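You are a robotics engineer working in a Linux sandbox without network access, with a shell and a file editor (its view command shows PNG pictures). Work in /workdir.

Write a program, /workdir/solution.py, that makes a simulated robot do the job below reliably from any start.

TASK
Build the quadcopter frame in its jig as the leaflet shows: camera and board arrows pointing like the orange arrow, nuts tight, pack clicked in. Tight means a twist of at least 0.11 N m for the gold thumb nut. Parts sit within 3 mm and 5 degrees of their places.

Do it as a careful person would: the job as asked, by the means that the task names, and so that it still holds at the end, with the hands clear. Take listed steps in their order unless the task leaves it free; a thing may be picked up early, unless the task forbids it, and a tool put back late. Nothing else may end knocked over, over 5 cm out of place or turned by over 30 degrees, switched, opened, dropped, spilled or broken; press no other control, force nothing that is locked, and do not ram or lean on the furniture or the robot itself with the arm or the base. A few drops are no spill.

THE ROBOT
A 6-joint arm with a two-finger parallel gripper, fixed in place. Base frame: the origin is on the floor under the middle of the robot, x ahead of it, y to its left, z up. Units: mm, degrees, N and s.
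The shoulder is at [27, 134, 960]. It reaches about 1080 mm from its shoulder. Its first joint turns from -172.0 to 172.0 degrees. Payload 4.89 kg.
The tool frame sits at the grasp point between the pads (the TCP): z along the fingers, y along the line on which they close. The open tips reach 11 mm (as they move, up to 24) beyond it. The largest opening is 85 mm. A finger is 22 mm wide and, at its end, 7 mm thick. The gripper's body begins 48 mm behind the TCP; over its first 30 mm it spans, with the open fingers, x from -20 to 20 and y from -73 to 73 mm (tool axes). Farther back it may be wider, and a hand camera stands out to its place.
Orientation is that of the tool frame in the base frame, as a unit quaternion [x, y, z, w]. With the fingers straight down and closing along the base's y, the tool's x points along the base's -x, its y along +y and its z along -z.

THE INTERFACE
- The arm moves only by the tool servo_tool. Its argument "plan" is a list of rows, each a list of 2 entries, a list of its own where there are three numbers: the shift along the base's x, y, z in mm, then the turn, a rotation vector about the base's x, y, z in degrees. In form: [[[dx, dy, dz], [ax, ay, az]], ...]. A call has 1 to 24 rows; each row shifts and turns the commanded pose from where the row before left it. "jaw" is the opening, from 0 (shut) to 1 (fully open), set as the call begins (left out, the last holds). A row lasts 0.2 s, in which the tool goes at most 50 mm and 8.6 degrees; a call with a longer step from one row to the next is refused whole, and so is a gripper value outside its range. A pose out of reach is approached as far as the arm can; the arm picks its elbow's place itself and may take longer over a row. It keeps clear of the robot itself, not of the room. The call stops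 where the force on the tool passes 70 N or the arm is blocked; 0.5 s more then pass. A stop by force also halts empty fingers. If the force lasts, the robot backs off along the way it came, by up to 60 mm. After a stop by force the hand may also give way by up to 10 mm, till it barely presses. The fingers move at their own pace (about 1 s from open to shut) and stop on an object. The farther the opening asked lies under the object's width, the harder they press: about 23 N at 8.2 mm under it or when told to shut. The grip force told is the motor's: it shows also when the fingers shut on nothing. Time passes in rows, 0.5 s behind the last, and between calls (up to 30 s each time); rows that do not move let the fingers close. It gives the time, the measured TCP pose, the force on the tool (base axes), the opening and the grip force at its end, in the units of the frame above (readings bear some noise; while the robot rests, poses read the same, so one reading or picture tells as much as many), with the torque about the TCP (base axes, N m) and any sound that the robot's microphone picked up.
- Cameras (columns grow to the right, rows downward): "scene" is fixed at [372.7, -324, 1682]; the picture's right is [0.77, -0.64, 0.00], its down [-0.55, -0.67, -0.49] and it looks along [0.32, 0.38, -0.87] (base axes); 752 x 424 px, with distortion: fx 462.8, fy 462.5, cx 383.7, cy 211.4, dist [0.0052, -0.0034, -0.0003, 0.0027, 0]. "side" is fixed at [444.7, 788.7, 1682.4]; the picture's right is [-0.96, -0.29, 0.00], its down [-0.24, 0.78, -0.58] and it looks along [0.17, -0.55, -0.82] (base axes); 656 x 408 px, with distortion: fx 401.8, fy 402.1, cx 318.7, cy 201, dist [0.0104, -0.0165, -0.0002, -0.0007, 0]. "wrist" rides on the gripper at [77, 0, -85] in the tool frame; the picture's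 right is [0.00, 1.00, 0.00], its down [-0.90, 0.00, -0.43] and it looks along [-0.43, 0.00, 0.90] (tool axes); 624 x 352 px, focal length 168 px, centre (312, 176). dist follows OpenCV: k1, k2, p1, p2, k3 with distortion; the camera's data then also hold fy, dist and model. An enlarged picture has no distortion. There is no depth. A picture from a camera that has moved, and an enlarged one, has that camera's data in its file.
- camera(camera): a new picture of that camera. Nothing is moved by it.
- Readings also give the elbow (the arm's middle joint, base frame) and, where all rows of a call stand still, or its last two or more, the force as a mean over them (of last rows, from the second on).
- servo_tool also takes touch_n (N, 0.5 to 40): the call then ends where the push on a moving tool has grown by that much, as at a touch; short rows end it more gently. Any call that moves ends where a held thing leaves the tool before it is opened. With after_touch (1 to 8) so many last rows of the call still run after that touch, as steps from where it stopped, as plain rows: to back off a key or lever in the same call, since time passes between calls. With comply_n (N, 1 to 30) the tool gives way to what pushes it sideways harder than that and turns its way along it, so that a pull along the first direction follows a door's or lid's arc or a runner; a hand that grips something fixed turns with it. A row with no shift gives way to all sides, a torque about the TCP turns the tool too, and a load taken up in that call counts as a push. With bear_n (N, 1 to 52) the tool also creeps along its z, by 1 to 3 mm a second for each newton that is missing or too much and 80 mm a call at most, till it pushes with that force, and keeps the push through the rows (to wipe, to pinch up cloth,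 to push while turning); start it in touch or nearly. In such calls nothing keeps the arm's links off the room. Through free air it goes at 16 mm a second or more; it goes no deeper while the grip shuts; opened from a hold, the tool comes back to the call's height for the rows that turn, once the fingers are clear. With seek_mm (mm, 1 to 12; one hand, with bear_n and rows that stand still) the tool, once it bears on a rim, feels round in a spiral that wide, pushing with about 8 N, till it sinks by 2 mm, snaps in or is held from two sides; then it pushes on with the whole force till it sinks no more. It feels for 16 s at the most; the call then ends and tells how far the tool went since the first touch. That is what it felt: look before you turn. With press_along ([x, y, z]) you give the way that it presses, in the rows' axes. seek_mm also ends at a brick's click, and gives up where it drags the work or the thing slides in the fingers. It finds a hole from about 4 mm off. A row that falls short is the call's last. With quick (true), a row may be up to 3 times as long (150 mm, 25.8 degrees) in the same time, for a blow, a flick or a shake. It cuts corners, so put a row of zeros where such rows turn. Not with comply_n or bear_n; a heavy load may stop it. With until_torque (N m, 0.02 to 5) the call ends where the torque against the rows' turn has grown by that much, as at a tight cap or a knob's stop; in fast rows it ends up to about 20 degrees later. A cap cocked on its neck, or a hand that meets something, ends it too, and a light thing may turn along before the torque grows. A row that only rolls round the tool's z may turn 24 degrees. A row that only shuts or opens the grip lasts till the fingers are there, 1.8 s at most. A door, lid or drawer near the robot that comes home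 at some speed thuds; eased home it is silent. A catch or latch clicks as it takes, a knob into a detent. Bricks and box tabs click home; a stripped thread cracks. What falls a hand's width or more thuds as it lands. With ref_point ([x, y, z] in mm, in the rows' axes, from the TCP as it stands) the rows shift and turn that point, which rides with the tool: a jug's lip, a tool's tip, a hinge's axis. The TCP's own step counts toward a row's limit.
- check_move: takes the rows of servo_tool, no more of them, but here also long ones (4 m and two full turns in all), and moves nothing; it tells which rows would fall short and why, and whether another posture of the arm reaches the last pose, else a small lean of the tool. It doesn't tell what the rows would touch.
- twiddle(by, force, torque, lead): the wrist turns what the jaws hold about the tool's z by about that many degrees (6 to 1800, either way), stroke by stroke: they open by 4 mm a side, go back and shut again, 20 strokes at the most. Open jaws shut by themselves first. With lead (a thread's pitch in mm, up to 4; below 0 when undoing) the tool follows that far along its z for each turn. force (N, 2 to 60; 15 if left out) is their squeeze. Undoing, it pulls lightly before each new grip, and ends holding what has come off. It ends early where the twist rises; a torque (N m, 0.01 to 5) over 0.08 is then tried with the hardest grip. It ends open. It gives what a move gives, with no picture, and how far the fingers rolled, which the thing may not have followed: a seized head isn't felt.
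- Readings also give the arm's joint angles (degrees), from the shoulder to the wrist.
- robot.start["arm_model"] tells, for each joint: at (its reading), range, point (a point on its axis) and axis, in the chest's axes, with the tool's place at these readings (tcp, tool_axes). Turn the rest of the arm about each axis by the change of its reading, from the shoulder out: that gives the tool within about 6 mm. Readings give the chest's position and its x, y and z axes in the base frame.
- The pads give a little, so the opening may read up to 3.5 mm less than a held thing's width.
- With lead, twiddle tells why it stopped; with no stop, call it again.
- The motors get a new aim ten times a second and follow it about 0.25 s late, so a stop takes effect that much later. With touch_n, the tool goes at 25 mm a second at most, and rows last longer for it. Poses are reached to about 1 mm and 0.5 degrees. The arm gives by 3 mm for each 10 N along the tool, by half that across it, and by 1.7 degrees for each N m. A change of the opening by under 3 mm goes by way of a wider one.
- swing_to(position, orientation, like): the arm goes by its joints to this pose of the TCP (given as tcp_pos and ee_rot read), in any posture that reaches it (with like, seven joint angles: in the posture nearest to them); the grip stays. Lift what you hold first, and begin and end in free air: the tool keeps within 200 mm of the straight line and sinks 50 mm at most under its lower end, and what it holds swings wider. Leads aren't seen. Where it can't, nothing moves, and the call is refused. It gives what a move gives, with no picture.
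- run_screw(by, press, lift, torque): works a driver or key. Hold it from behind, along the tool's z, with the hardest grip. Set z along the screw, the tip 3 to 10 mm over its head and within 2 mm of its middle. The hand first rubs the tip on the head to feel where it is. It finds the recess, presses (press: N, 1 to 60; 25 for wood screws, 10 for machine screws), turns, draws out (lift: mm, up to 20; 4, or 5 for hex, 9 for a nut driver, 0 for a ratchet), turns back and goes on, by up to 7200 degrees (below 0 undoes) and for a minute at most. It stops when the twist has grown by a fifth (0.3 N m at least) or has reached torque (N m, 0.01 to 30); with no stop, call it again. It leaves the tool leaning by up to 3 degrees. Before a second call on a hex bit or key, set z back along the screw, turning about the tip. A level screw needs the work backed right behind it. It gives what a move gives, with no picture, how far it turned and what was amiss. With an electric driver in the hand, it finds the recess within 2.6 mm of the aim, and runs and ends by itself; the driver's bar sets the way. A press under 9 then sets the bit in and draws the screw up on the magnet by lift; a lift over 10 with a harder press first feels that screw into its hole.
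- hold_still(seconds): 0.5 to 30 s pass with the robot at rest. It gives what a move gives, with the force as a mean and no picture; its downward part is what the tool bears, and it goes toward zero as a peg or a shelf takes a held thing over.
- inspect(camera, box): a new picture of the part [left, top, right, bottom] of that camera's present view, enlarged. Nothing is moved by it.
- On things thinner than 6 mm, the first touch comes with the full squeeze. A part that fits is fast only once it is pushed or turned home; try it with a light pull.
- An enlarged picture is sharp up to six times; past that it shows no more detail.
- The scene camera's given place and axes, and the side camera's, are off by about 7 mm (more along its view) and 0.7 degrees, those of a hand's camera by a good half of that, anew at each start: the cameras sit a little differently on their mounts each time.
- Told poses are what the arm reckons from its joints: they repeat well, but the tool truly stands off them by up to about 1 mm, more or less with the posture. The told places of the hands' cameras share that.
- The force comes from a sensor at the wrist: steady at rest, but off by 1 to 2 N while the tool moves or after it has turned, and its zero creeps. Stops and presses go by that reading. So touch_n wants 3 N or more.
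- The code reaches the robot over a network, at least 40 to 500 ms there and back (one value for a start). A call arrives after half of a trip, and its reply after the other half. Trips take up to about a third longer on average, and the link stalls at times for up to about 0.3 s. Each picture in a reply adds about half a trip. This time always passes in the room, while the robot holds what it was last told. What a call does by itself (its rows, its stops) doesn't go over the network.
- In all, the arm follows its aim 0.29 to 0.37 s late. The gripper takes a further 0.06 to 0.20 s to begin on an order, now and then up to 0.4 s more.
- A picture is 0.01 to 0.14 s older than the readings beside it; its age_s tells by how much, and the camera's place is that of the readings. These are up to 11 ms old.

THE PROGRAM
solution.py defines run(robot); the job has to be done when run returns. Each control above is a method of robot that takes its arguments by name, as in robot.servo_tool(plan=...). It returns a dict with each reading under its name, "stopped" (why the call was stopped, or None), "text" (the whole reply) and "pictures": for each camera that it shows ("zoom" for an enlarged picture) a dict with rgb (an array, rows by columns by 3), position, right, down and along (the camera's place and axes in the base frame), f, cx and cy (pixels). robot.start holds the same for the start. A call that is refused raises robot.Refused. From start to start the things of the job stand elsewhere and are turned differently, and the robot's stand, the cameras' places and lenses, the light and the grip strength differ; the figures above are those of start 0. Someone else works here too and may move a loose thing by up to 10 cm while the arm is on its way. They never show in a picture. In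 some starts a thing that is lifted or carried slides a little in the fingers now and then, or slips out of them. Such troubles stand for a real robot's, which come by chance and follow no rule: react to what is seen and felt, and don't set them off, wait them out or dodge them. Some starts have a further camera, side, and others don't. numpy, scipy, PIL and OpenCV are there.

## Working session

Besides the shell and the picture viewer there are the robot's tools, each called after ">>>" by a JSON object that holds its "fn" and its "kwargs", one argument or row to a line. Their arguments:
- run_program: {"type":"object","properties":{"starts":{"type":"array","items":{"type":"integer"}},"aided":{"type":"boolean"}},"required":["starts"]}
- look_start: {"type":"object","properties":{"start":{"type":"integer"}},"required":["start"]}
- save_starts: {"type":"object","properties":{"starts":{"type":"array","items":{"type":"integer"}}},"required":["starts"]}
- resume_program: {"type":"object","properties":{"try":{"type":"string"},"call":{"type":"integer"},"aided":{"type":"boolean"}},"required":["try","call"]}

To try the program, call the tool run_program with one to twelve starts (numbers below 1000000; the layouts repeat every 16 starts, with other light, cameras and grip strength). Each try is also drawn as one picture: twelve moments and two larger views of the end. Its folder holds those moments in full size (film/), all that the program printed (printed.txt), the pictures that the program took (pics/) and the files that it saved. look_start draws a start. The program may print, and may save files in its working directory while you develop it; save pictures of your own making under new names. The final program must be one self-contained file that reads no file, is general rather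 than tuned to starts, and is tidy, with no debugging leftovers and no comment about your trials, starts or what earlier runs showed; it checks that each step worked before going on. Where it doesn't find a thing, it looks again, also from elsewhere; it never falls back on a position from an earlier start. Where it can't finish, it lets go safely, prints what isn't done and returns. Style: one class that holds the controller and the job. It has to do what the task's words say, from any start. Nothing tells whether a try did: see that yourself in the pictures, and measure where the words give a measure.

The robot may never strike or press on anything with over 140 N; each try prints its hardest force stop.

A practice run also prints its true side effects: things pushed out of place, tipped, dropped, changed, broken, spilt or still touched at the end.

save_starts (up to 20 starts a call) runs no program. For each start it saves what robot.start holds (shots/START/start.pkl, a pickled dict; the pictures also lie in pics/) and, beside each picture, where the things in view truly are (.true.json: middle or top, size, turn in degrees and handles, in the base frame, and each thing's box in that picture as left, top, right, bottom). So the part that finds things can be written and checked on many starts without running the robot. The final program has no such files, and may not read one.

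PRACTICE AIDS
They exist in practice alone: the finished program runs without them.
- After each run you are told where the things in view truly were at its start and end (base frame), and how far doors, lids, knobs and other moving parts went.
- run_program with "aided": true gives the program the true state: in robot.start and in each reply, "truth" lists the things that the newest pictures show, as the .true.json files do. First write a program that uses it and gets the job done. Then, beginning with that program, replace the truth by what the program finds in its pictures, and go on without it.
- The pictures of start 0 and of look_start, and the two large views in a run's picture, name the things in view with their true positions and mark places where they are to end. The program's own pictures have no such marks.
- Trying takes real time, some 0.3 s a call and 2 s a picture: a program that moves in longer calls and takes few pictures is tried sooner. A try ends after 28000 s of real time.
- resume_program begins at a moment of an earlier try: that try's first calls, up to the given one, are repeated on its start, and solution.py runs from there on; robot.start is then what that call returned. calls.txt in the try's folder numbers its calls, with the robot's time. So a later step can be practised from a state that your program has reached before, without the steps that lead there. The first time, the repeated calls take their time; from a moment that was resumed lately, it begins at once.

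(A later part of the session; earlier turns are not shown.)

```bash
cd /workdir/dev; cat s6_class.py
```

```text
# ---------------------------------------------------------------- the job

FIXTURES = ("leaflet", "board tray"), ("arm tray", "plate tray")
FRONT = -240
BOARDS = "blue", "green", "purple"
TWINS = {"bottom": "clip", "clip": "bottom"}
SNUG, FIRM, PITCH = .14, .19, .7
PARTS = {"bottom": 1, "clip": 1, "clamp": 1, "blue": 1, "green": 1, "purple": 1, "camera": 1, "aerial": 1,
         "pack": 1, "arm": 4, "nut": 4}

# The leaflet's steps: the part, its seat on the bottom plate, and how far over that it first meets its guides.
STEPS = ([("bottom", pose(), 5.5)]
         + [("arm", pose((0, 0, 3), (0, 0, a)), 33) for a in (45, 135, -135, -45)]
         + [("clamp", pose((0, 0, 8)), 28), ("blue", pose((0, 0, 11)), 25), ("green", pose((0, 0, 19)), 17),
            ("purple", pose((0, 0, 27)), 9), ("aerial", pose((-70, 0, 3)), 43), ("camera", pose((70, 0, 3)), 43),
            ("clip", pose((0, 0, 36)), 10)]
         + [("nut", pose((x, y, 39)), 7) for x, y in np.array(POSTS)[[0, 2, 1, 3]]]
         + [("pack", pose((0, 0, 39)), 11)])


class FrameBuilder:
    """Finds the parts with the wrist camera and builds them into the jig, one by one."""

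    def __init__(self, robot):
        self.robot = robot
        self.forms, self.grips = all_shapes(), all_grips()
        self.reading = robot.start
        self.aim = self.tool()
        self.mount = MOUNT
        self.things, self.balked = [], []
        self.jig = self.frame = self.held = None
        self.floor = 740.
        self.done = 0
        self.heard = ""
        self.dice = np.random.default_rng(0)

    # ------------------------------------------------------------ moving

    def call(self, name, **arguments):
        reply = getattr(self.robot, name)(**arguments)
        if "tcp_pos" in reply:
            self.reading = reply
        self.heard += "".join(line for line in reply["text"].splitlines() if line.startswith("heard"))
        return reply

    def tool(self):
        return pose(self.reading["tcp_pos"], Rotation.from_quat(self.reading["ee_rot"]).as_matrix())

    def follow(self, path, width=None, rest=1, **options):
        """Lead the tool through some poses, a row each; tells whether it got to the end unhindered."""
        path = list(path) or [self.aim]
        path += [path[-1]] * rest
        if width is not None:
            options["jaw"] = float(np.clip(width / OPEN, 0, 1))
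        for first in range(0, len(path), 24):
            part = path[first:first + 24]
            plan = [[(B[:3, 3] - A[:3, 3]).tolist(), turn_of(B @ inv(A)).tolist()] for A, B in zip([self.aim] + part, part)]
            reply = self.call("servo_tool", plan=plan, **options)
            if reply["stopped"]:
                line = [T for A, B in zip([self.aim] + part, part) for T in between(A, B, .25)] if "row's line" in reply["text"] else []
                self.aim = min(line or [self.tool()], key=lambda T: np.linalg.norm(T[:3, 3] - self.reading["tcp_pos"]))
                return False
            self.aim = part[-1]
        if np.greater(apart(self.aim, self.tool()), (3, 2)).any() and np.linalg.norm(self.reading["contact_force"]) < 3:
            self.aim = self.tool()
        return True

    def move(self, target, step=45., **options):
        return self.follow(between(self.aim, target, step), **options)

    def set_jaws(self, width):
        self.follow([], width, rest=0)

    def skins(self, without=()):
        """Surface points of all that is known on the table."""
        kept = [t for t in self.things if t is not self.held and all(t is not w for w in without)]
        return np.vstack([np.zeros((0, 3))] + [carry(t.T, t.form.skin) for t in kept])

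    def solids(self, without, near):
        """The solids of the things around a place, as they may hide another."""
        kept = [t for t in self.things if t is not without and t is not self.held
                and np.linalg.norm(carry(t.T, t.form.middle) - near) < t.form.reach + 70]
        return np.vstack([np.zeros((0, FACES, 4))] + [moved_solids(t.T, t.form.solids) for t in kept])

    def load(self):
        """The outermost points of the fingers and of what they hold, in the tool frame."""
        width = self.reading["gripper_width"]
        points = np.r_[lattice((-11, 11), (-width / 2 - 12, width / 2 + 12), (24,)), lattice((-20, 20), (-75, 75), (-20,)),
                       lattice((-58, 97), (0,), (-64,))]
        return np.r_[points, carry(self.held.in_hand, self.held.form.skin[::9])] if self.held else points

    def route(self, target):
        """A way to a tool pose: up, over all that lies between, clear of the leaflet, and down."""
        points, load = self.skins(), self.load()
        low = points[points[:, 2] < self.floor + 100]
        tall = np.vstack([np.zeros((0, 3))] + [carry(t.T, t.form.skin) for t in self.things if t.kind == "leaflet"])
        pulled = [shifted(T, -self.jig[:3, 1] * max(0, carry(inv(self.jig), T[:3, 3])[1] + 40)) for T in (self.aim, target)]
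        for vias in ([], pulled[:1], pulled[1:], pulled):
            stops = [self.aim] + vias + [target]
            level = [self.aim] + [T for A, B in zip(stops, stops[1:]) for T in between(A, B, 30)]
            cruise = -np.inf
            for T in level:
                for own, margin in ((carry(T, load), 12), (posture(T).joints - 55 * Z, GIRTH)):
                    under = low[((low[:, :2] > own[:, :2].min(0) - margin) & (low[:, :2] < own[:, :2].max(0) + margin)).all(1)]
                    cruise = max(cruise, under[:, 2].max(initial=self.floor + 38) + 14 + T[2, 3] - own[:, 2].min())
            raised = [shifted(T, max(0, cruise - T[2, 3]) * Z) for T in stops]
            stops = [self.aim] + raised + [target]
            legs = [between(A, B, 45 if k else 30) for k, (A, B) in enumerate(zip(stops, stops[1:])) if max(apart(A, B)) > .01]
            over = [T for A, B in zip(raised, raised[1:]) for T in between(A, B, 30)][:-1]
            if all(posture(T).stretch < 812 and room(T, hand_boxes(0, OPEN), tall, -np.inf) > 5
                   and np.linalg.norm(carry(T, load)[:, None] - tall[::3], axis=2).min(initial=99) > 8 for T in over):
                break
        return [T for leg in legs for T in leg + leg[-1:]]

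    def travel(self, target, width=None):
        """Go to a tool pose through free air."""
        for _ in range(2):
            if self.follow(self.route(target), width):
                return True
            if self.held and not self.holding():
                return False
            self.move(shifted(self.aim, 35 * Z), 15)
        raise RuntimeError("the arm's way is blocked")

    # ------------------------------------------------------------ looking

    def picture(self, points, pad=8.):
        """An enlarged wrist picture that holds some points, with pad mm around them."""
        whole = make_view(np.zeros((352, 624, 0)), self.aim @ self.mount, 168.2, 312, 176)
        pixels = project(whole, points)
        pad *= whole.f / np.linalg.norm(points.mean(0) - whole.camera[:3, 3])
        low, high = pixels.min(0) - pad, pixels.max(0) + pad
        half = np.clip(((high - low) / whole.size).max(), 1 / 6, .99) * whole.size / 2
        middle = np.clip((low + high) / 2, half + .1, whole.size - half - .1)
        p = self.call("inspect", camera="wrist", box=[*map(float, middle - half), *map(float, middle + half)])["pictures"]["zoom"]
        axes = Rotation.from_matrix(np.c_[p["right"], p["down"], p["along"]]).as_matrix()
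        tool = pose(p["position"], axes) @ inv(MOUNT)
        hand = moved_solids(tool, hand_solids(self.reading["gripper_width"]))
        view = make_view(p["rgb"], tool @ self.mount, p["f"], p["cx"], p["cy"], hand)
        view.tool = tool
        if np.linalg.norm(self.reading["contact_force"]) < 2.5:
            self.aim = nudged(self.aim, .2 * np.r_[tool[:3, 3] - self.aim[:3, 3], turn_of(tool @ inv(self.aim))], self.aim[:3, 3])
        return view

    def view_of(self, point, yaw, slant, height, lean, half):
        """A picture of the table around a point, from a height over it and at a slant; the tool leans towards it."""
        for more in range(0, 31, 6):
            R = turn(yaw * Z) @ turn(-(lean + more) * Y) @ DOWN
            eye = point + turn(yaw * Z) @ (-height * math.tan(math.radians(slant + more)), 0, height)
            target = pose(eye - R @ MOUNT[:3, 3], R)
            if posture(target).within:
                break
        else:
            return []
        if self.things:
            self.travel(target)
        elif not self.move(target):
            raise RuntimeError("the arm's way is blocked")
        return [self.picture(point[None], half)]

    def find_jig(self):
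        """Find the jig by its shape; its y is taken to point away from the robot."""
        self.move(pose(self.aim[:3, 3] * (1, 1, 0) + 1120 * Z, self.aim[:3, :3]), width=OPEN)
        form, views = self.forms["jig"], []
        for places in (((560, 250), (560, -100)), ((680, -400), (680, 75), (680, 550))):
            for x, y in places:
                views += self.view_of(np.array([x + 170., y, self.floor]), 0, 27, 450, 15, 190)
            for floor in self.floor + np.array([0, -20, 20, -40, 40]):
                found = search(sweep(views, (400, -700), (1150, 800), floor), form, views, 8)[0]
                if found.merit > .33:
                    away = found.T[:3, 1] @ (found.T[:3, 3] - SHOULDER) > 0
                    self.jig = found.T @ pose(rot=(0, 0, 0 if away else 180))
                    return
        raise RuntimeError("the jig is not in sight")

    def calibrate(self, views):
        """Fit the jig's pose and the camera's true seat on the hand together, from where each view by itself shows the jig."""
        form, error = self.forms["jig"], np.zeros(6)
        stiffness = np.diag(1 / np.array([30.] * 6 + [5.] * 3 + [1.] * 3) ** 2)
        for alone, span in ((True, 1), (True, 1), (True, 1), (False, 2), (False, 1), (False, .7), (False, .7)):
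            found, centre = [], carry(self.jig, form.middle)
            for view in views:
                view.camera = view.tool @ self.mount
                T = self.jig
                if alone:
                    starts = [self.jig @ pose(shift) for shift in lattice((-4, 4), (-4, 4), (0,))] + [self.jig]
                    T = max((fit(form, start, [view], 8, (20, 20, 20, 2, 2, 6), None, 1) for start in starts), key=lambda f: f.score).T
                m = measure(view, form, T, span)
                if m:
                    if alone:
                        offset, merit = matches(m, 0 * m.weight, .3)
                        offset += m.J @ np.r_[carry(T, form.middle) - centre, turn_of(T @ inv(self.jig))]
                        m.offset, m.strength = offset[:, None], merit[:, None]
                    g, R = m.J[:, :3], view.camera[:3, :3]
                    m.J = np.c_[m.J, -g @ R, -np.radians(np.cross(m.points - view.camera[:3, 3], g)) @ R]
                    found.append(m)
            m = joined(found)
            blurs = (8, 4, 2, 1, .5) if alone else span * np.array([.5, .5, .4, .33, .27, .22])
            step = settle(m, m.J, blurs, stiffness, np.r_[np.zeros(6), -error])
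            self.jig, error = nudged(self.jig, step[:6], centre), error + step[6:]
            self.mount = MOUNT @ pose(error[:3], error[3:])
        self.floor = self.jig[2, 3] - 6

    def circle_jig(self):
        """Pictures of the jig from all round."""
        stands = (0, 20, 0), (120, 20, 0), (90, 35, 25), (0, 35, 25), (-90, 0, -20), (-120, 20, 0)
        return [v for yaw, slant, lean in stands for v in self.view_of(self.jig[:3, 3] + 5 * Z, yaw, slant, 200, lean, 100)]

    def survey(self, spots=None, height=310):
        """Overlapping pictures round some spots, given in the jig's frame, or else of the whole work area."""
        if spots is None:
            spots = [(side * x, y) for y, side in ((-170, 1), (170, -1), (0, 1)) for x in range(-450, 451, 225)]
        views = []
        for x, y in spots:
            slant = max(0, math.degrees(math.atan2(y + 40, height)))
            views += self.view_of(carry(self.jig, (x, y, 0)), heading(self.jig[:3, 1]), slant, height, max(0, slant - 10), 141)
        return views

    def add(self, kind, T, loose=True):
        thing = SimpleNamespace(kind=kind, form=self.forms[kind], T=T, loose=loose, sure=True, parked=[], trust=1.,
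                                grip=None, gripped=None, in_hand=None)
        self.things.append(thing)
        return thing

    def forget(self, thing):
        self.things = [t for t in self.things if t is not thing]

    def crowded(self, kind, T, without=None):
        """Whether a thing at pose T would be inside a known part, or be nearly the same as one of its own kind."""
        form = self.forms[kind]
        for other in self.things:
            there = inv(other.T) @ T
            if other is without or other is self.held or other.kind not in PARTS \
                    or np.linalg.norm(carry(there, form.middle) - other.form.middle) > form.reach + other.form.reach:
                continue
            planes = other.form.solids
            outside = (planes[..., :3] @ carry(there, form.skin[::3]).T + planes[..., 3:]).max(1).min(0)
            if (outside < (4 if other.kind in (kind, TWINS.get(kind)) else .5)).mean() > .4:
                return True
        return False

    def grids(self, views, centre, reach, raised):
        """Grids of evidence round a place: one on the table and, if raised, two more for what may lie on the frame."""
        low, high, middle = centre - reach, centre + reach, self.jig[:3, 3]
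        boxes = [(low, high, 0)] + [(np.maximum(low, middle - 200), np.minimum(high, middle + 200), z) for z in (22, 44) if raised]
        return [sweep(views, a, b, self.floor + z) for a, b, z in boxes if (b - a)[:2].min() > 40]

    def recognise(self, views, kinds, toppled):
        """Look for as many things of some kinds as are missing, and note them."""
        grids = self.grids(views, self.jig[:3, 3], abs(self.jig[:3, :3]) @ (620, 320, 0), self.done > 0 and kinds[0] in PARTS)
        fits = [(found, kind) for kind in kinds if self.missing(kind) for grid in grids
                for found in search(grid, self.forms[kind], views, 8 + 4 * PARTS.get(kind, 5), None, toppled and kind in PARTS)]
        for found, kind in sorted(fits, key=lambda pair: -pair[0].merit):
            form, centre = self.forms[kind], carry(found.T, self.forms[kind].middle)
            if not self.missing(kind) or found.merit < .2:
                continue
            if kind not in PARTS:
                gap = np.linalg.norm(self.skins([t for t in self.things if t.loose]) - centre, axis=1).min()
                if gap < 25 or abs(found.T[:3, 0] @ self.jig[:3, 0]) < .85 or carry(inv(self.jig), centre)[1] < FRONT:
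                    continue
                near, shifts = nearest_views(views, form, found.T), lattice((-8, 0, 8), (-5, 0, 5), (0,))
                T = max((fit(form, found.T @ pose(s), near, 4, form.slack, None, 1.5) for s in shifts), key=lambda f: f.score).T
< truncated lines 263-421 >
..., 0, 5), (-3, 0, 4), (-12, 0, 12))]
            slid = max((fit(thing.form, T, [view], 5, (5, 1, 4, 3, 12, 3), others, axes=axes) for T in starts), key=lambda f: f.score)
            if slid.score > 1.15 * found.score:
                found, thing.gripped = slid, inv(view.tool) @ slid.T
        if found.score < .33:
            return None
        thing.in_hand = inv(view.tool) @ found.T
        return view

    # ------------------------------------------------------------ gripping

    def surroundings(self, thing, T):
        """The floor and the points that the hand must avoid round a thing at pose T, the thing's own among them."""
        own, points = carry(T, thing.form.skin), self.skins([thing])
        lowest, centre = own[:, 2].min(), carry(T, thing.form.middle)
        points = points[np.linalg.norm(points - centre, axis=1) < np.where(points[:, 2] > self.floor + 25, 450, 170)]
        points[abs(points[:, 2] - lowest) < 1.3, 2] = lowest
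        return np.r_[points, own], lowest if abs(lowest - self.floor) < 2.5 else self.floor

    def reach_into(self, grip, T, around, gap):
        """How far past its spot a grip can reach on a thing at pose T; None if that isn't enough."""
        tool = T @ grip.T
        if not posture(tool).within or not posture(backed(tool, 25)).within:
            return None
        depth = min(grip.depth, room(tool, hand_boxes(grip.width, min(OPEN, grip.width + 2 * gap)), *around) - .3)
        return depth if depth >= grip.least else None

    def pick_options(self, thing, fitting, steepest=STEEP):
        """The grips that can take a thing where it lies, the cheapest first; one that failed twice there is left out."""
        around, options = self.surroundings(thing, thing.T), []
        for grip in self.grips[thing.kind]:
            tool = thing.T @ grip.T
            if fitting and not grip.fitting or lean_of(tool) >= steepest:
                continue
            failures = sum(np.linalg.norm(tool[:3, 3] - T[:3, 3]) < 7 and abs(tool[:3, 1] @ T[:3, 1]) > .92 for T in self.balked)
            for gap, price in ((7, 0), (4, .4), (2.5, 1)) * int(failures < 2):
                depth = self.reach_into(grip, thing.T, around, gap)
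                if depth is not None:
                    cost = (grip.cost + price + 1.5 * failures + (lean_of(tool) / 35) ** 2
                            + 2 * (grip.depth - depth) / (grip.depth - grip.least))
                    options.append(SimpleNamespace(grip=grip, depth=depth, gap=gap, cost=cost))
        return sorted(options, key=lambda option: option.cost)

    def plan_fitting(self, thing, seat):
        """The best grip that both takes a thing where it lies and sets it on its seat."""
        period, best = 30 if thing.kind == "nut" else thing.form.period, None
        seats = [seat @ pose(rot=a * Z) for a in range(0, 360, period)]
        arounds = [self.surroundings(thing, T) for T in seats]
        for option in self.pick_options(thing, True):
            if best and option.cost > best.cost:
                break
            grip = option.grip
            for T, around in zip(seats, arounds):
                depth = self.reach_into(grip, T, around, 3)
                if depth is None:
                    continue
                last = posture(T @ grip.T).last
                cost = (option.cost + grip.pitch / 8 + 2 * max(0, option.depth - depth) / (grip.depth - grip.least)
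                        + abs(last - posture(thing.T @ grip.T).last) / 900 + abs(last) / 900
                        + 1.5 * (thing.kind == "arm" and grip.T[0, 0] > 0))
                if not best or cost < best.cost:
                    best = SimpleNamespace(grip=grip, depth=min(depth, option.depth), gap=option.gap, cost=cost, goal=T)
        return best

    def free_places(self, thing, R):
        """Poses in which a thing, turned by R and then about the vertical, lies alone on the table; new and roomy ones first."""
        taken = np.ones((260, 620), np.uint8)
        taken[:8], taken[-25:], taken[:, :20], taken[:, -20:] = 0, 0, 0, 0
        origin = np.array([-620, -262])
        for other in self.things:
            if other is not thing:
                outline = (carry(inv(self.jig) @ other.T, other.form.skin)[:, :2] - origin) / 2
                cv2.fillConvexPoly(taken, cv2.convexHull(outline.astype(np.int32)), 0)
        clearance = 2 * cv2.distanceTransform(taken, cv2.DIST_L2, 3)
        spots, here, places = lattice(range(-560, 561, 16), range(-230, 130, 12)), carry(thing.T, thing.form.middle), []
        for yaw in range(0, 360, 30):
            T = pose(rot=self.jig[:3, :3] @ turn(yaw * Z) @ R)
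            own = carry(T, thing.form.skin - thing.form.middle)
            cells = ((spots[:, None] + (own[::6] @ self.jig[:3, :2]) - origin) / 2).astype(int).clip(0, (619, 259))
            gaps = clearance[cells[..., 1], cells[..., 0]].min(1)
            centres = carry(self.jig, at_height(spots, 0)) * (1, 1, 0) + (self.floor - own[:, 2].min()) * Z
            costs = (np.linalg.norm(centres - here, axis=1) / 400 - np.minimum(gaps, 36) / 12 + (gaps < 20)
                     + np.maximum(np.linalg.norm((centres - SHOULDER)[:, :2], axis=1) - 800, 0) / 20
                     + sum(2 * (np.linalg.norm(centres - before, axis=1) < 40) for before in thing.parked))
            for k in [k for k in np.argsort(costs) if gaps[k] > 10][:12:3]:
                places.append((costs[k], shifted(T, centres[k] - T[:3, :3] @ thing.form.middle)))
        return [T for _, T in sorted(places, key=lambda pair: pair[0])]

    def attitudes(self, thing):
        """How a thing might be set down, the most helpful first: its turn, and how far the hand may lean for that.

        From a slanting turn it topples the rest of the way.
        """
        form = thing.form
        up, upright = thing.T[2, :3], turn(33 * Y) @ Z if thing.kind == "aerial" else Z
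        others = sorted((rest for rest in form.rests if angle(rest, up) > 35 < angle(rest, upright)),
                        key=lambda rest: angle(rest, upright) + angle(rest, up) / 4)
        better = [upright] + [rest for rest in others if angle(rest, upright) < angle(up, upright) - 20]
        worse = [rest for rest in others if angle(up, upright) > 60 and angle(rest, upright) < 120]
        slight, far = (0, 12, 22, 32), (45, 58, 68, 78)
        for rests, slants in ((better, slight), (better, far), ([up] * (not thing.parked) + worse + [up], slight)):
            for rest, slant in itertools.product(rests, slants):
                for towards in (up, Y, -Y, X, -X) if slants is far else (up,):
                    start, beyond = (turn(unit(np.cross(rest, towards)) * a) @ rest for a in (slant, slant + 5))
                    if slants is slight and slant <= angle(rest, up):
                        yield swing(start, Z), STEEP
                    elif slant < angle(rest, up) and angle(form.ends[(form.ups @ beyond).argmax()], rest) < 15:
                        yield swing(start, Z), STEEPEST

    def plan_parking(self, thing, steepest=STEEP):
        """A grip and a free place for setting a thing down within easy reach, and the right way up if possible."""
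        options = self.pick_options(thing, False, steepest)
        for R, lean in self.attitudes(thing):
            usable = [o for o in options if angle(R @ o.grip.T[:3, 2], -Z) < max(lean, lean_of(thing.T @ o.grip.T) + 5)]
            places, best = self.free_places(thing, R)[:32] if usable else [], None
            arounds = [self.surroundings(thing, T) for T in places]
            for option in usable:
                grip = option.grip
                cost = option.cost + (angle(R @ grip.T[:3, 2], -Z) / 35) ** 2
                if best and cost > best.cost:
                    continue
                for rank, (T, around) in enumerate(zip(places, arounds)):
                    depth = self.reach_into(grip, shifted(T, Z), around, 4)
                    if depth is not None:
                        cost += rank / 20 + 2 * max(0, option.depth - depth) / (grip.depth - grip.least)
                        if not best or cost < best.cost:
                            best = SimpleNamespace(grip=grip, depth=min(depth, option.depth), gap=option.gap, cost=cost, goal=T)
                        break
            if best:
                return best
        return self.plan_parking(thing, STEEPEST) if steepest < STEEPEST else None

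    def touches(self, thing, others, floor):
        """Tool poses in which just the tips of the shut fingers rest on a thing, the most upright and central first."""
        own, centre, boxes = carry(thing.T, thing.form.skin), carry(thing.T, thing.form.middle), hand_boxes(0, 0)
        offsets = [0 * X] + [thing.form.reach * share * turn(a * Z) @ X for share in (.3, .6) for a in range(0, 360, 60)]
        leans = [0 * X] + [lean * turn(a * Z) @ X for lean in (14, 28) for a in range(0, 360, 45)]
        leans += [lean * unit(np.cross(centre - SHOULDER, Z)) for lean in (40, 50, 56, 60)]
        for lean, offset, yaw in itertools.product(leans, offsets, range(0, 360, 30)):
            T = backed(pose(centre + offset, turn(lean) @ turn(yaw * Z) @ DOWN), 70)
            ahead = room(T, boxes[:1], own, floor)
            touch = backed(T, -ahead)
            if posture(touch).within and room(touch, boxes, own, floor) > -.1 and room(touch, boxes, others, floor) > 2:
                yield touch

    def plan_drag(self, thing):
        """A shift that takes a thing into the open or nearer, and where to rest the shut fingers on it for that."""
        own, (points, floor) = carry(thing.T, thing.form.skin), self.surroundings(thing, thing.T)
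        others = points[:-len(own)]
        obstacles = cKDTree(np.r_[others[others[:, 2] > own[:, 2].min() + 1.5], [SHOULDER]])
        ways = []
        for a, length in lattice(range(0, 360, 20), (12, 24, 36)):
            shift = length * turn(a * Z) @ X
            gaps = [obstacles.query(own + shift * s / length)[0].min() for s in np.arange(0, length + 1, 3)]
            squeeze, beyond = max(min(gaps[0], 3) - min(gaps), 0), max(np.linalg.norm(own[0] + shift - SHOULDER) - 980, 0)
            ways.append((min(gaps[-1], 25) - 20 * squeeze - beyond + length / 8 + 5 * self.dice.random(), shift))
        touches = list(itertools.islice(self.touches(thing, others, floor), 300))
        for _, shift in sorted(ways, key=lambda way: -way[0]):
            for T in sorted(touches, key=lambda T: (carry(T, tip(0) * Z) + 20 * T[:3, 2] * (-1, -1, 0)) @ unit(shift) + lean_of(T) / 2):
                if all(room(shifted(T, k * shift), hand_boxes(0, 0), others, floor) > 2 for k in (.25, .5, .75, 1)):
                    return T, shift
        return None

    def drag(self, thing, touch, shift):
        """Slide a thing along under the shut fingers."""
        self.travel(shifted(touch, 30 * Z), 0)
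        self.set_jaws(0)
        self.move(shifted(touch, -8 * Z), 2, touch_n=3)
        self.move(shifted(self.aim, -2 * Z), rest=2)
        self.move(shifted(self.aim, shift), 3, touch_n=10)
        self.move(shifted(self.aim, 35 * Z), 10)
        thing.T, thing.sure = shifted(thing.T, shift / 2), False

    def slipped(self):
        """Whether the held thing has left the fingers."""
        return self.reading["gripper_width"] < self.held.grip.width - 5.5 or "left the tool" in self.reading["text"]

    def holding(self):
        """Whether the fingers still stand as far apart as the held thing is wide."""
        return not self.slipped() and self.reading["gripper_width"] < self.held.grip.width + 3.5

    def pick(self, thing, plan):
        """Grip a thing and lift it off; where a grip has missed before, the fingers feel their way a little deeper."""
        grip = plan.grip
        tool = backed(thing.T @ grip.T, -plan.depth - .8 * (plan.depth < 2))
        width = min(OPEN, grip.width + 2 * plan.gap)
        top = ((tool[:3, 3] - carry(thing.T, thing.form.skin)) @ tool[:3, 2]).max() + tip(width)
        start = backed(tool, min(top, 45) + 10)
        if np.less(apart(self.aim, start), (45, 8)).all():
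            self.move(start, width=width, rest=3)
        else:
            self.travel(start, width)
        self.set_jaws(width)
        deepest = backed(tool, -2.5 * any(apart(T, tool)[0] < 30 for T in self.balked))
        self.balked.append(thing.T @ grip.T)
        path = between(start, backed(tool, 5), 5)
        if not self.follow(path + between(path[-1], deepest, 1.7), rest=2, touch_n=7) and (inv(tool) @ self.aim)[2, 3] < -2.5:
            self.move(start, 15)
            self.look_round(thing)
            return False
        self.set_jaws(max(0, grip.width - 14))
        thing.grip, self.held = grip, thing
        thing.gripped = thing.in_hand = inv(self.aim) @ thing.T
        if self.holding():
            self.move(shifted(self.aim, 14 * Z), 5, touch_n=12)
            if self.holding() and self.see_held():
                self.balked.pop()
                return True
            self.move(shifted(self.aim, (tool[2, 3] + 1 - self.aim[2, 3]) * Z), 3, touch_n=4)
        self.let_go(width)
        self.look_round(thing)
        return False

    def let_go(self, width=None):
        """Open the fingers a little and draw them out; what has slipped from them is taken to lie below."""
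        thing, slipped = self.held, self.slipped()
        thing.T, self.held = self.aim @ thing.in_hand, None
        if slipped:
            thing.T = shifted(thing.T, (self.floor + 3 - carry(thing.T, thing.form.skin)[:, 2].min()) * Z)
            thing.sure, thing.trust = False, 1.
        else:
            self.set_jaws(width or thing.grip.width + 6)
        self.follow(between(self.aim, backed(self.aim, 8), 4) + between(backed(self.aim, 8), backed(self.aim, 36), 20))

    def set_down(self, goal):
        """Carry the held thing to a free place and leave it there."""
        thing = self.held
        tool = goal @ inv(thing.in_hand)
        if self.holding() and self.travel(shifted(tool, 12 * Z)) and self.holding():
            self.follow(between(self.aim, shifted(tool, 4 * Z), 4) + between(shifted(tool, 4 * Z), shifted(tool, -.5 * Z), 1.2), touch_n=3.5)
        self.let_go(min(OPEN, thing.grip.width + 8))
        thing.parked.append(carry(goal, thing.form.middle))

    def put_aside(self):
        """Leave the held thing, turned as it is, on the nearest free place."""
        thing = self.held
        thing.T = self.aim @ thing.in_hand
        places = self.free_places(thing, thing.T[:3, :3]) if self.holding() else []
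        boxes = hand_boxes(thing.grip.width, min(OPEN, thing.grip.width + 8))
        for T in places:
            tool = shifted(T @ inv(thing.in_hand), 2 * Z)
            if posture(tool).within and room(tool, boxes, self.skins(), self.floor - 4) > 0:
                return self.set_down(T)
        self.let_go()
```

```bash
cd /workdir/dev; sed -n 262,425p s6_class.py
```

```text
                T = max((fit(form, found.T @ pose(s), near, 4, form.slack, None, 1.5) for s in shifts), key=lambda f: f.score).T
                T = T @ pose(rot=180 * (kind != "leaflet" and T[:3, 0] @ self.jig[:3, 0] < 0) * Z)
                self.add(kind, shifted(T, (self.floor + 6 * (kind != "leaflet") - T[2, 3]) * Z), False)
            elif np.linalg.norm((centre - SHOULDER)[:2]) < FARTHEST and not self.crowded(kind, found.T):
                self.add(kind, found.T).sure = found.merit > .6
            else:
                continue
            claim(views, form, found.T, kind == "leaflet")

    def missing(self, kind):
        return sum(t.kind == kind for t in self.things) < PARTS.get(kind, 1)

    def gone(self, thing, views):
        """Whether some pictures take in a thing's place and don't show it there."""
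        form = thing.form
        near = [view for view in nearest_views(views, form, thing.T) if in_sight(view, form, thing.T) > .9]
        return bool(near) and fit(form, thing.T, near, 3, form.slack, self.solids(thing, carry(thing.T, form.middle)), 1.5).score < .3

    def take_stock(self, views, toppled=True):
        """Note all the things that some pictures show and that aren't known yet, or not where they were."""
        for view in views:
            view.camera = view.tool @ self.mount
        for thing in [t for t in self.things if t.loose and self.gone(t, views)]:
            self.examine(thing, self.aim)
        for thing in self.things:
            claim(views, thing.form, thing.T, thing.kind == "leaflet")
        for attempt in range(4):
            for kinds in (*FIXTURES, list(PARTS)[:-2], list(PARTS)[-2:]):
                if any(map(self.missing, kinds)):
                    self.recognise(views, kinds, toppled or attempt > 0)
            doubtful = [t for t in self.things if not t.sure]
            if all([self.examine(t, self.aim) for t in sorted(doubtful, key=lambda t: -t.T[:3, 3] @ self.jig[:3, 0])]):
                break

    def get_bearings(self):
        self.find_jig()
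        wide = self.survey()
        close = self.circle_jig()
        self.calibrate(wide[-3:-2] + close)
        self.add("jig", self.jig, False)
        self.frame = self.jig @ pose(9.7 * Z)
        self.take_stock(wide + close[::3], False)
        if any(map(self.missing, sum(FIXTURES, ()))):
            self.take_stock(self.survey(height=350), False)

    def vantages(self, point, like):
        """Two free tool poses from which the camera sees a point from different sides, turned nearly like a pose."""
        points, boxes, options = self.skins(), hand_boxes(0, OPEN), []
        outward = unit((point - SHOULDER) * (1, 1, 0))
        turns = [turn(lean * np.cross(outward, Z)) @ turn(yaw * Z) @ DOWN for lean in (0, 15, 30, 42) for yaw in range(0, 360, 30)]
        for R in [like[:3, :3]] + turns:
            T = pose(point, R)
            options.append((len(between(like, pose(like[:3, 3], R), 99)) + lean_of(T) / 10 * (R is not like[:3, :3]), len(options), T))
        for _, _, T in sorted(options):
            for back in (62, 85, 115):
                shifts = (0, 0), (-65, 45), (-65, -45), (-30, 65), (-30, -65), (-77, 0), (10, 70), (10, -70)
                free = [V for V in (T @ pose((x, y, -back)) for x, y in shifts)
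                        if posture(V).within and room(V, boxes, points, self.floor) > 10]
                if len(free) > 1 and apart(free[0], backed(T, back))[0] < 1:
                    return free[1], free[0]
        return ()

    def rest_pose(self, thing, T, views):
        """Of the poses in which a thing looks alike, the one with its arrow, countersinks or label right, or else its top up."""
        form = thing.form
        if thing.kind == "nut" and abs(T[2, 2]) > .975:
            level = nudged(T, np.r_[0, 0, 0, turn_of(swing(T[:3, 2], T[2, 2] * Z))], carry(T, form.middle))
            T = fit(form, level, views, 1.5, (3, 3, 3, .1, .1, .1)).T
        over = nudged(T, np.r_[0, 0, 0, 180 * T[:3, 0]], carry(T, form.middle))
        if thing.kind in BOARDS:
            others = self.solids(thing, carry(T, form.middle))
            fits = [fit(form, side @ pose(rot=a * Z), views, 2.5, form.slack, others) for side in (T, over) for a in (0, 90, 180, 270)]
            T = max(fits, key=lambda f: f.score + .05 * f.T[2, 2]).T
        elif thing.kind in ("nut", "pack"):
            if thing.kind == "nut":
                vote = sunk(form, T, views) - sunk(form, over, views)
            else:
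                vote = 50 * (fit(form, T, views, 1.5).score - fit(form, over, views, 1.5).score) + 1.5 * T[2, 2]
            self.note("vote", vote, T[2, 2])
            T = over if vote + thing.trust * np.sign(T[:3, 2] @ thing.T[:3, 2]) < 0 else T
        elif thing.kind in ("clamp", "camera") and T[2, 2] < -.5:
            T = over
        return T @ pose(rot=heading(T[2, :2]) * Z) if thing.kind == "nut" else T

    def best_fit(self, thing, views, half):
        """The best fit of a thing in some close pictures: near where it was, or else within half mm of that."""
        form, centre = thing.form, carry(thing.T, thing.form.middle)
        others = self.solids(thing, centre)

        def refined(T):
            found = fit(form, T, views, 5, form.slack, others)
            found = max(found, fit(form, found.T, views, 2.5, form.slack, others), key=lambda f: f.score)
            stands_out = max(1. if how.tint in ("dark", "copper") else tinted(form, how, found.T, views) for how in form.ways)
            found.merit = found.score * min(1, stands_out / .7) * min(1, found.seen / form.reach / 4) \
                * (carry(found.T, form.skin)[:, 2].min() > self.floor - 3) * (not self.crowded(thing.kind, found.T, thing))
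            found.rank = found.merit * np.mean([in_sight(view, form, found.T) for view in views])
            return found

        best = refined(thing.T)
        if best.merit < .6 or thing.kind == "nut":
            grids = self.grids(views, centre, half + form.reach, self.done > 0 and self.on_jig(thing))
            starts = [f.T for grid in grids for f in search(grid, form, views, 8, others, best.merit < .45)[:4]]
            if thing.kind == "nut":
                middle = carry(max(map(refined, starts), key=lambda f: f.rank).T, form.middle)
                starts += [pose(middle - R @ form.middle, R) for a in (0, 35, 90) for b in range(0, 360 if a else 1, 30 if a > 40 else 60)
                           for R in [turn(b * Z) @ turn(a * X)]]
            best = max([best, *map(refined, starts)], key=lambda f: f.rank)
        return best

    def mixed_up(self, thing, found, views):
        """The two frame plates share their outline. Tells whether one was taken for the other, and puts that right."""
        if thing.kind not in TWINS or self.done:
            return False
        if fit(self.forms[TWINS[thing.kind]], found.T, views, 2.5).score < max(found.score, .5):
            return False
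        thing.T = found.T
        for plate in [t for t in self.things if t.kind in TWINS]:
            plate.kind = TWINS[plate.kind]
            plate.form, plate.sure = self.forms[plate.kind], False
        return True

    def examine(self, thing, like):
        """Measure a loose thing from close by; it is forgotten if it isn't there."""
        for _ in range(3):
            centre, views = carry(thing.T, thing.form.middle), []
            for T in self.vantages(centre, like):
                self.travel(T, OPEN)
                views.append(self.picture(carry(thing.T, thing.form.skin), 14))
            found = self.best_fit(thing, views, 25) if views else None
            if found and self.mixed_up(thing, found, views):
                return False
            if not found or found.merit < .38:
                break
            thing.T, thing.sure = self.rest_pose(thing, found.T, views), True
            if np.linalg.norm(carry(thing.T, thing.form.middle) - centre) < 14:
                return True
        self.forget(thing)
        return False

    def look_round(self, thing):
        """Take stock of what lies round a thing's place."""
        x, y, _ = carry(inv(self.jig) @ thing.T, thing.form.middle)
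        self.take_stock(self.survey([(x + dx, np.clip(y + dy, -190, 170)) for dx, dy in corners(80, 45)]))

    def locate(self, thing, like):
        """Measure a loose thing; where it has gone, look for it round about."""
        there = self.examine(thing, like)
        if not there:
            self.look_round(thing)
        return there

    def see_held(self):
        """Measure how the held thing lies in the fingers; gives the picture, or None if the thing isn't there."""
        thing = self.held
        view = self.picture(carry(self.aim @ thing.in_hand, thing.form.skin), 5)
        T, axes = view.tool @ thing.gripped, view.tool[:3, :3]
        others = self.solids(thing, carry(T, thing.form.middle))
        found = fit(thing.form, T, [view], 3, (1.5, 1, .6, 1.5, 2, 2), others, axes=axes)
        if found.score < .5:
            starts = [view.tool @ pose((x, 0, z), (0, a, 0)) @ thing.gripped for x, z, a in lattice((-5, 0, 5), (-3, 0, 4), (-12, 0, 12))]
            slid = max((fit(thing.form, T, [view], 5, (5, 1, 4, 3, 12, 3), others, axes=axes) for T in starts), key=lambda f: f.score)
            if slid.score > 1.15 * found.score:
                found, thing.gripped = slid, inv(view.tool) @ slid.T
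        if found.score < .33:
```

```bash
cd /workdir/dev; cat s7_job.py; cat tail_final.py
```

```text
    # ------------------------------------------------------------ clearing the way

    def loose_ones(self, kind):
        """The parts of a kind that are still to be built in; the table is searched anew if none is known."""
        for attempt in range(4):
            found = [t for t in self.things if t.kind == kind and t.loose]
            if found:
                return found
            self.take_stock(self.circle_jig() if attempt == 1 else self.survey(height=310 - 20 * attempt))
        raise RuntimeError(f"no {kind} is to be found")

    def look_at(self, thing):
        """Measure a thing from where it would be gripped."""
        options = self.pick_options(thing, True) or self.pick_options(thing, False, STEEPEST)
        return self.locate(thing, thing.T @ options[0].grip.T if options else self.aim)

    def find_strays(self):
        """Find out where the things that slipped from the fingers have come to rest."""
        for thing in [t for t in self.things if not t.sure]:
            self.look_at(thing)
            for pictures in (self.circle_jig, self.survey):
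                if self.missing(thing.kind):
                    self.take_stock(pictures())

    def park(self, thing):
        """Move a thing to a free place. Where it can't be gripped, move a neighbour away, or else drag it into the open."""
        plan = self.plan_parking(thing)
        if not plan:
            own = carry(thing.T, thing.form.skin[::5])
            gaps = [(np.linalg.norm(own[:, None] - carry(t.T, t.form.skin[::5]), axis=2).min(), t)
                    for t in self.things if t.loose and t is not thing]
            movable = (t for gap, t in sorted(gaps, key=lambda pair: pair[0]) if gap < 45 and self.plan_parking(t))
            neighbour = next(movable, None)
            if not neighbour:
                way = self.plan_drag(thing)
                return way and self.drag(thing, *way)
            thing = neighbour
            plan = self.look_at(thing) and self.plan_parking(thing)
        if plan and self.pick(thing, plan):
            self.set_down(plan.goal)

    def on_jig(self, thing):
        return (abs(carry(inv(self.jig) @ thing.T, thing.form.skin)[:, :2]) < (104, 96)).all(1).any()

    def clear_jig(self, but=None):
        """Take all the loose parts but those of one kind off the jig, the uppermost first."""
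        for _ in range(16):
            self.find_strays()
            others = [t for t in self.things if t.loose and t.kind != but and self.on_jig(t)]
            if not others:
                return
            thing = max(others, key=lambda t: carry(t.T, t.form.skin)[:, 2].min())
            if self.look_at(thing) and self.on_jig(thing):
                self.park(thing)
        raise RuntimeError("the jig could not be cleared")

    # ------------------------------------------------------------ building

    def line_up(self, target):
        """Bring the held thing to a pose by sight; tells whether it is still in the fingers."""
        for rounds_left in (2, 1, 0):
            view = self.holding() and self.see_held()
            if not view:
                return False
            have, skin = view.tool @ self.held.in_hand, self.held.form.skin
            if self.held.kind == "nut":
                target = pose(target[:3, 3], swing(have[:3, 2], target[:3, 2]) @ have[:3, :3])
            self.note("line up", inv(target) @ have)
            if abs(carry(target, skin) - carry(have, skin))[:, :2].max() < (.7 if rounds_left == 1 else .5) or not rounds_left:
                return True
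            end = target @ inv(have) @ self.aim
            if angle(end[:3, 2], self.aim[:3, 2]) > 9:
                return False
            self.follow(between(self.aim, shifted(end, 4 * Z), 5) + between(shifted(end, 4 * Z), end, 2), rest=2)

    def height_over(self, goal):
        """How far the held thing stands over its seat."""
        thing = self.held
        return (carry(self.tool() @ thing.in_hand, thing.form.middle) - carry(goal, thing.form.middle))[2]

    def bear(self, force, **options):
        """Press the held thing down for a moment."""
        self.follow([], rest=7, bear_n=force, press_along=[0, 0, -1], **options)
        self.aim = self.tool()

    def insert(self, goal, entry):
        """Lower the held thing over its guides; tells whether it is on them. If not, it is lifted clear again.

        What is already threaded on is only pushed further: pulled back, it could jam and lift the frame.
        A nut that sinks right down, or a pack that does so twice without a click, is upside down.
        """
        thing = self.held
        hover = shifted(goal, (entry + 2.5) * Z)
        home = {"nut": 5.7, "bottom": 1.6}.get(thing.kind, 2.2)
        threaded = home if thing.kind in ("nut", "bottom", "pack") else entry - 3.5
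        if not self.travel(hover @ inv(thing.in_hand)):
            return False
        silent = 0
        for attempt, (x, y) in enumerate(((0, 0), (0, 0), (.9, 0), (-.9, 0), (0, .8), (0, -.8))):
            if not self.line_up(shifted(hover, self.aim[:3, :3] @ (x, y, 0))):
                return False
            top, self.heard = self.aim, ""
            self.follow(between(top, shifted(top, -(entry + 5.5) * Z), 2), touch_n=5 + attempt / 2)
            self.note("inserted", self.height_over(goal))
            if self.holding() and home < self.height_over(goal) < (np.inf if attempt % 2 else threaded):
                self.bear(8, seek_mm=2)
                self.note("sought", self.height_over(goal))
            if not self.holding():
                return False
            height = self.height_over(goal)
            sunk_in = height < 1 and thing.kind == "nut"
            if height < threaded and not sunk_in and (thing.kind != "pack" or self.click_in()):
                return True
            silent += height < 1
            if sunk_in or silent > 1:
                self.note("inverted")
                thing.gripped = thing.in_hand = thing.in_hand @ pose(2 * thing.form.middle[2] * Z, 180 * X)
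                thing.trust = 99.
                self.move(top, 4)
                return False
            self.move(shifted(self.aim, (top[2, 3] - self.aim[2, 3]) * Z), 4, rest=2)
        return False

    def click_in(self):
        """Press the pack down till its clips are heard to take."""
        for force in (12, 19):
            if not self.heard:
                self.bear(force)
        self.note("click in", self.heard)
        return "snap" in self.heard or "click" in self.heard

    def tighten(self):
        """Spin the held nut down till the twist shows that it is snug, and nip it up; tells whether that worked."""
        turns = (self.call("twiddle", by=1800, force=15, torque=SNUG, lead=PITCH) for _ in range(6))
        snug = any("rose to the torque" in reply["text"] for reply in turns)
        if snug:
            self.call("twiddle", by=45, force=15, torque=FIRM, lead=PITCH)
        self.aim, self.held = self.tool(), None
        self.move(shifted(self.aim, 35 * Z), 8)
        return snug

    def sits(self, thing, T, goal):
        """Whether a thing at pose T is on its seat."""
        form, off = thing.form, inv(goal) @ T
        spin = 0 if thing.kind == "nut" else abs(wrap(heading(off[:3, 0]) * 360 / form.period)) * form.period / 360
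        return np.linalg.norm(carry(off, form.middle) - form.middle) < 2.3 and max(spin, angle(off[:3, 2], Z) - 2 * (thing.kind == "nut")) < 3.5

    def measure_frame(self, plate, others):
        """Whether the bottom plate lies flat in the jig; if so, note its pose, with x along the orange arrow."""
        views, goal = self.circle_jig(), plate.T
        found = fit(plate.form, goal, views, 2.5, (1, 1, 1, .3, .3, 1), others)
        self.note("frame", found, inv(goal) @ found.T)
        if found.score < .4 or found.T[2, 3] - goal[2, 3] > 1.1 or angle(found.T[:3, 2], goal[:3, 2]) > .7:
            return False
        ways = [found.T @ pose(rot=a * Z) for a in (0, 180)]
        plate.T = self.frame = max(ways, key=lambda T: np.mean(samples(views, "orange", carry(T, ORANGE_ARROW - 9.7 * Z))))
        return True

    def in_place(self, thing, goal):
        """Whether pictures show a thing on its seat. If not, the thing is noted where they show it."""
        thing.T, others = goal, self.solids(thing, carry(goal, thing.form.middle))
        if thing.kind == "bottom":
            return self.measure_frame(thing, others)
        found = fit(thing.form, goal, [self.picture(carry(goal, thing.form.skin), 8)], 3, (2, 2, 3, 3, 3, 2), others)
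        self.note("in place", found, inv(goal) @ found.T)
        if found.score > .38 and self.sits(thing, found.T, goal) or self.examine(thing, self.aim) and self.sits(thing, thing.T, goal):
            thing.T = goal
            return True
        return False

    def fit_part(self, kind, seat, entry):
        """Fetch a part and put it in its place."""
        for _ in range(14):
            self.clear_jig(kind)
            goal = self.frame @ seat
            plans = [(self.plan_fitting(t, goal), t) for t in self.loose_ones(kind)]
            plan, thing = min(plans, key=lambda pair: (pair[0].cost if pair[0] else 50) - 99 * self.on_jig(pair[1]))
            if not (self.locate(thing, thing.T @ plan.grip.T) if plan else self.look_at(thing)):
                continue
            if kind not in ("bottom", "nut", "pack") and self.sits(thing, thing.T, goal):
                thing.T, thing.loose = goal, False
                return
            plan = self.plan_fitting(thing, goal)
            if plan is None:
                self.park(thing)
                continue
            if not self.pick(thing, plan):
                continue
            if not self.insert(plan.goal, entry):
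                self.put_aside()
                continue
            if kind != "nut":
                self.move(shifted(self.aim, 1.2 * (kind == "pack") * Z), rest=0)
                self.let_go()
            elif not self.tighten():
                thing.T = plan.goal
                continue
            if self.in_place(thing, plan.goal) or kind in ("nut", "pack"):
                thing.loose = False
                return
        raise RuntimeError(f"the {kind} could not be fitted")

    def build(self):
        self.get_bearings()
        if any(map(self.missing, PARTS)):
            self.clear_jig()
            self.take_stock(self.circle_jig())
        self.checkpoint()
        for kind, seat, entry in STEPS[self.done:]:
            self.fit_part(kind, seat, entry)
            self.done += 1
            self.checkpoint()

    def work(self):
        """Do the job as far as it goes, and end with the hand empty and clear of the work."""
        try:
            self.build()
            print("The frame is built.")
        except Exception as trouble:
            self.note(traceback.format_exc())
            print(f"Stopped, as {trouble}. Not fitted:", ", ".join(kind for kind, _, _ in STEPS[self.done:]))
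            if self.held:
                self.put_aside()
        self.move(shifted(self.aim, max(0, self.floor + 200 - self.aim[2, 3]) * Z), 30)

    def note(self, *a):
        pass

    def checkpoint(self):
        pass


def run(robot):
    FrameBuilder(robot).work()
```

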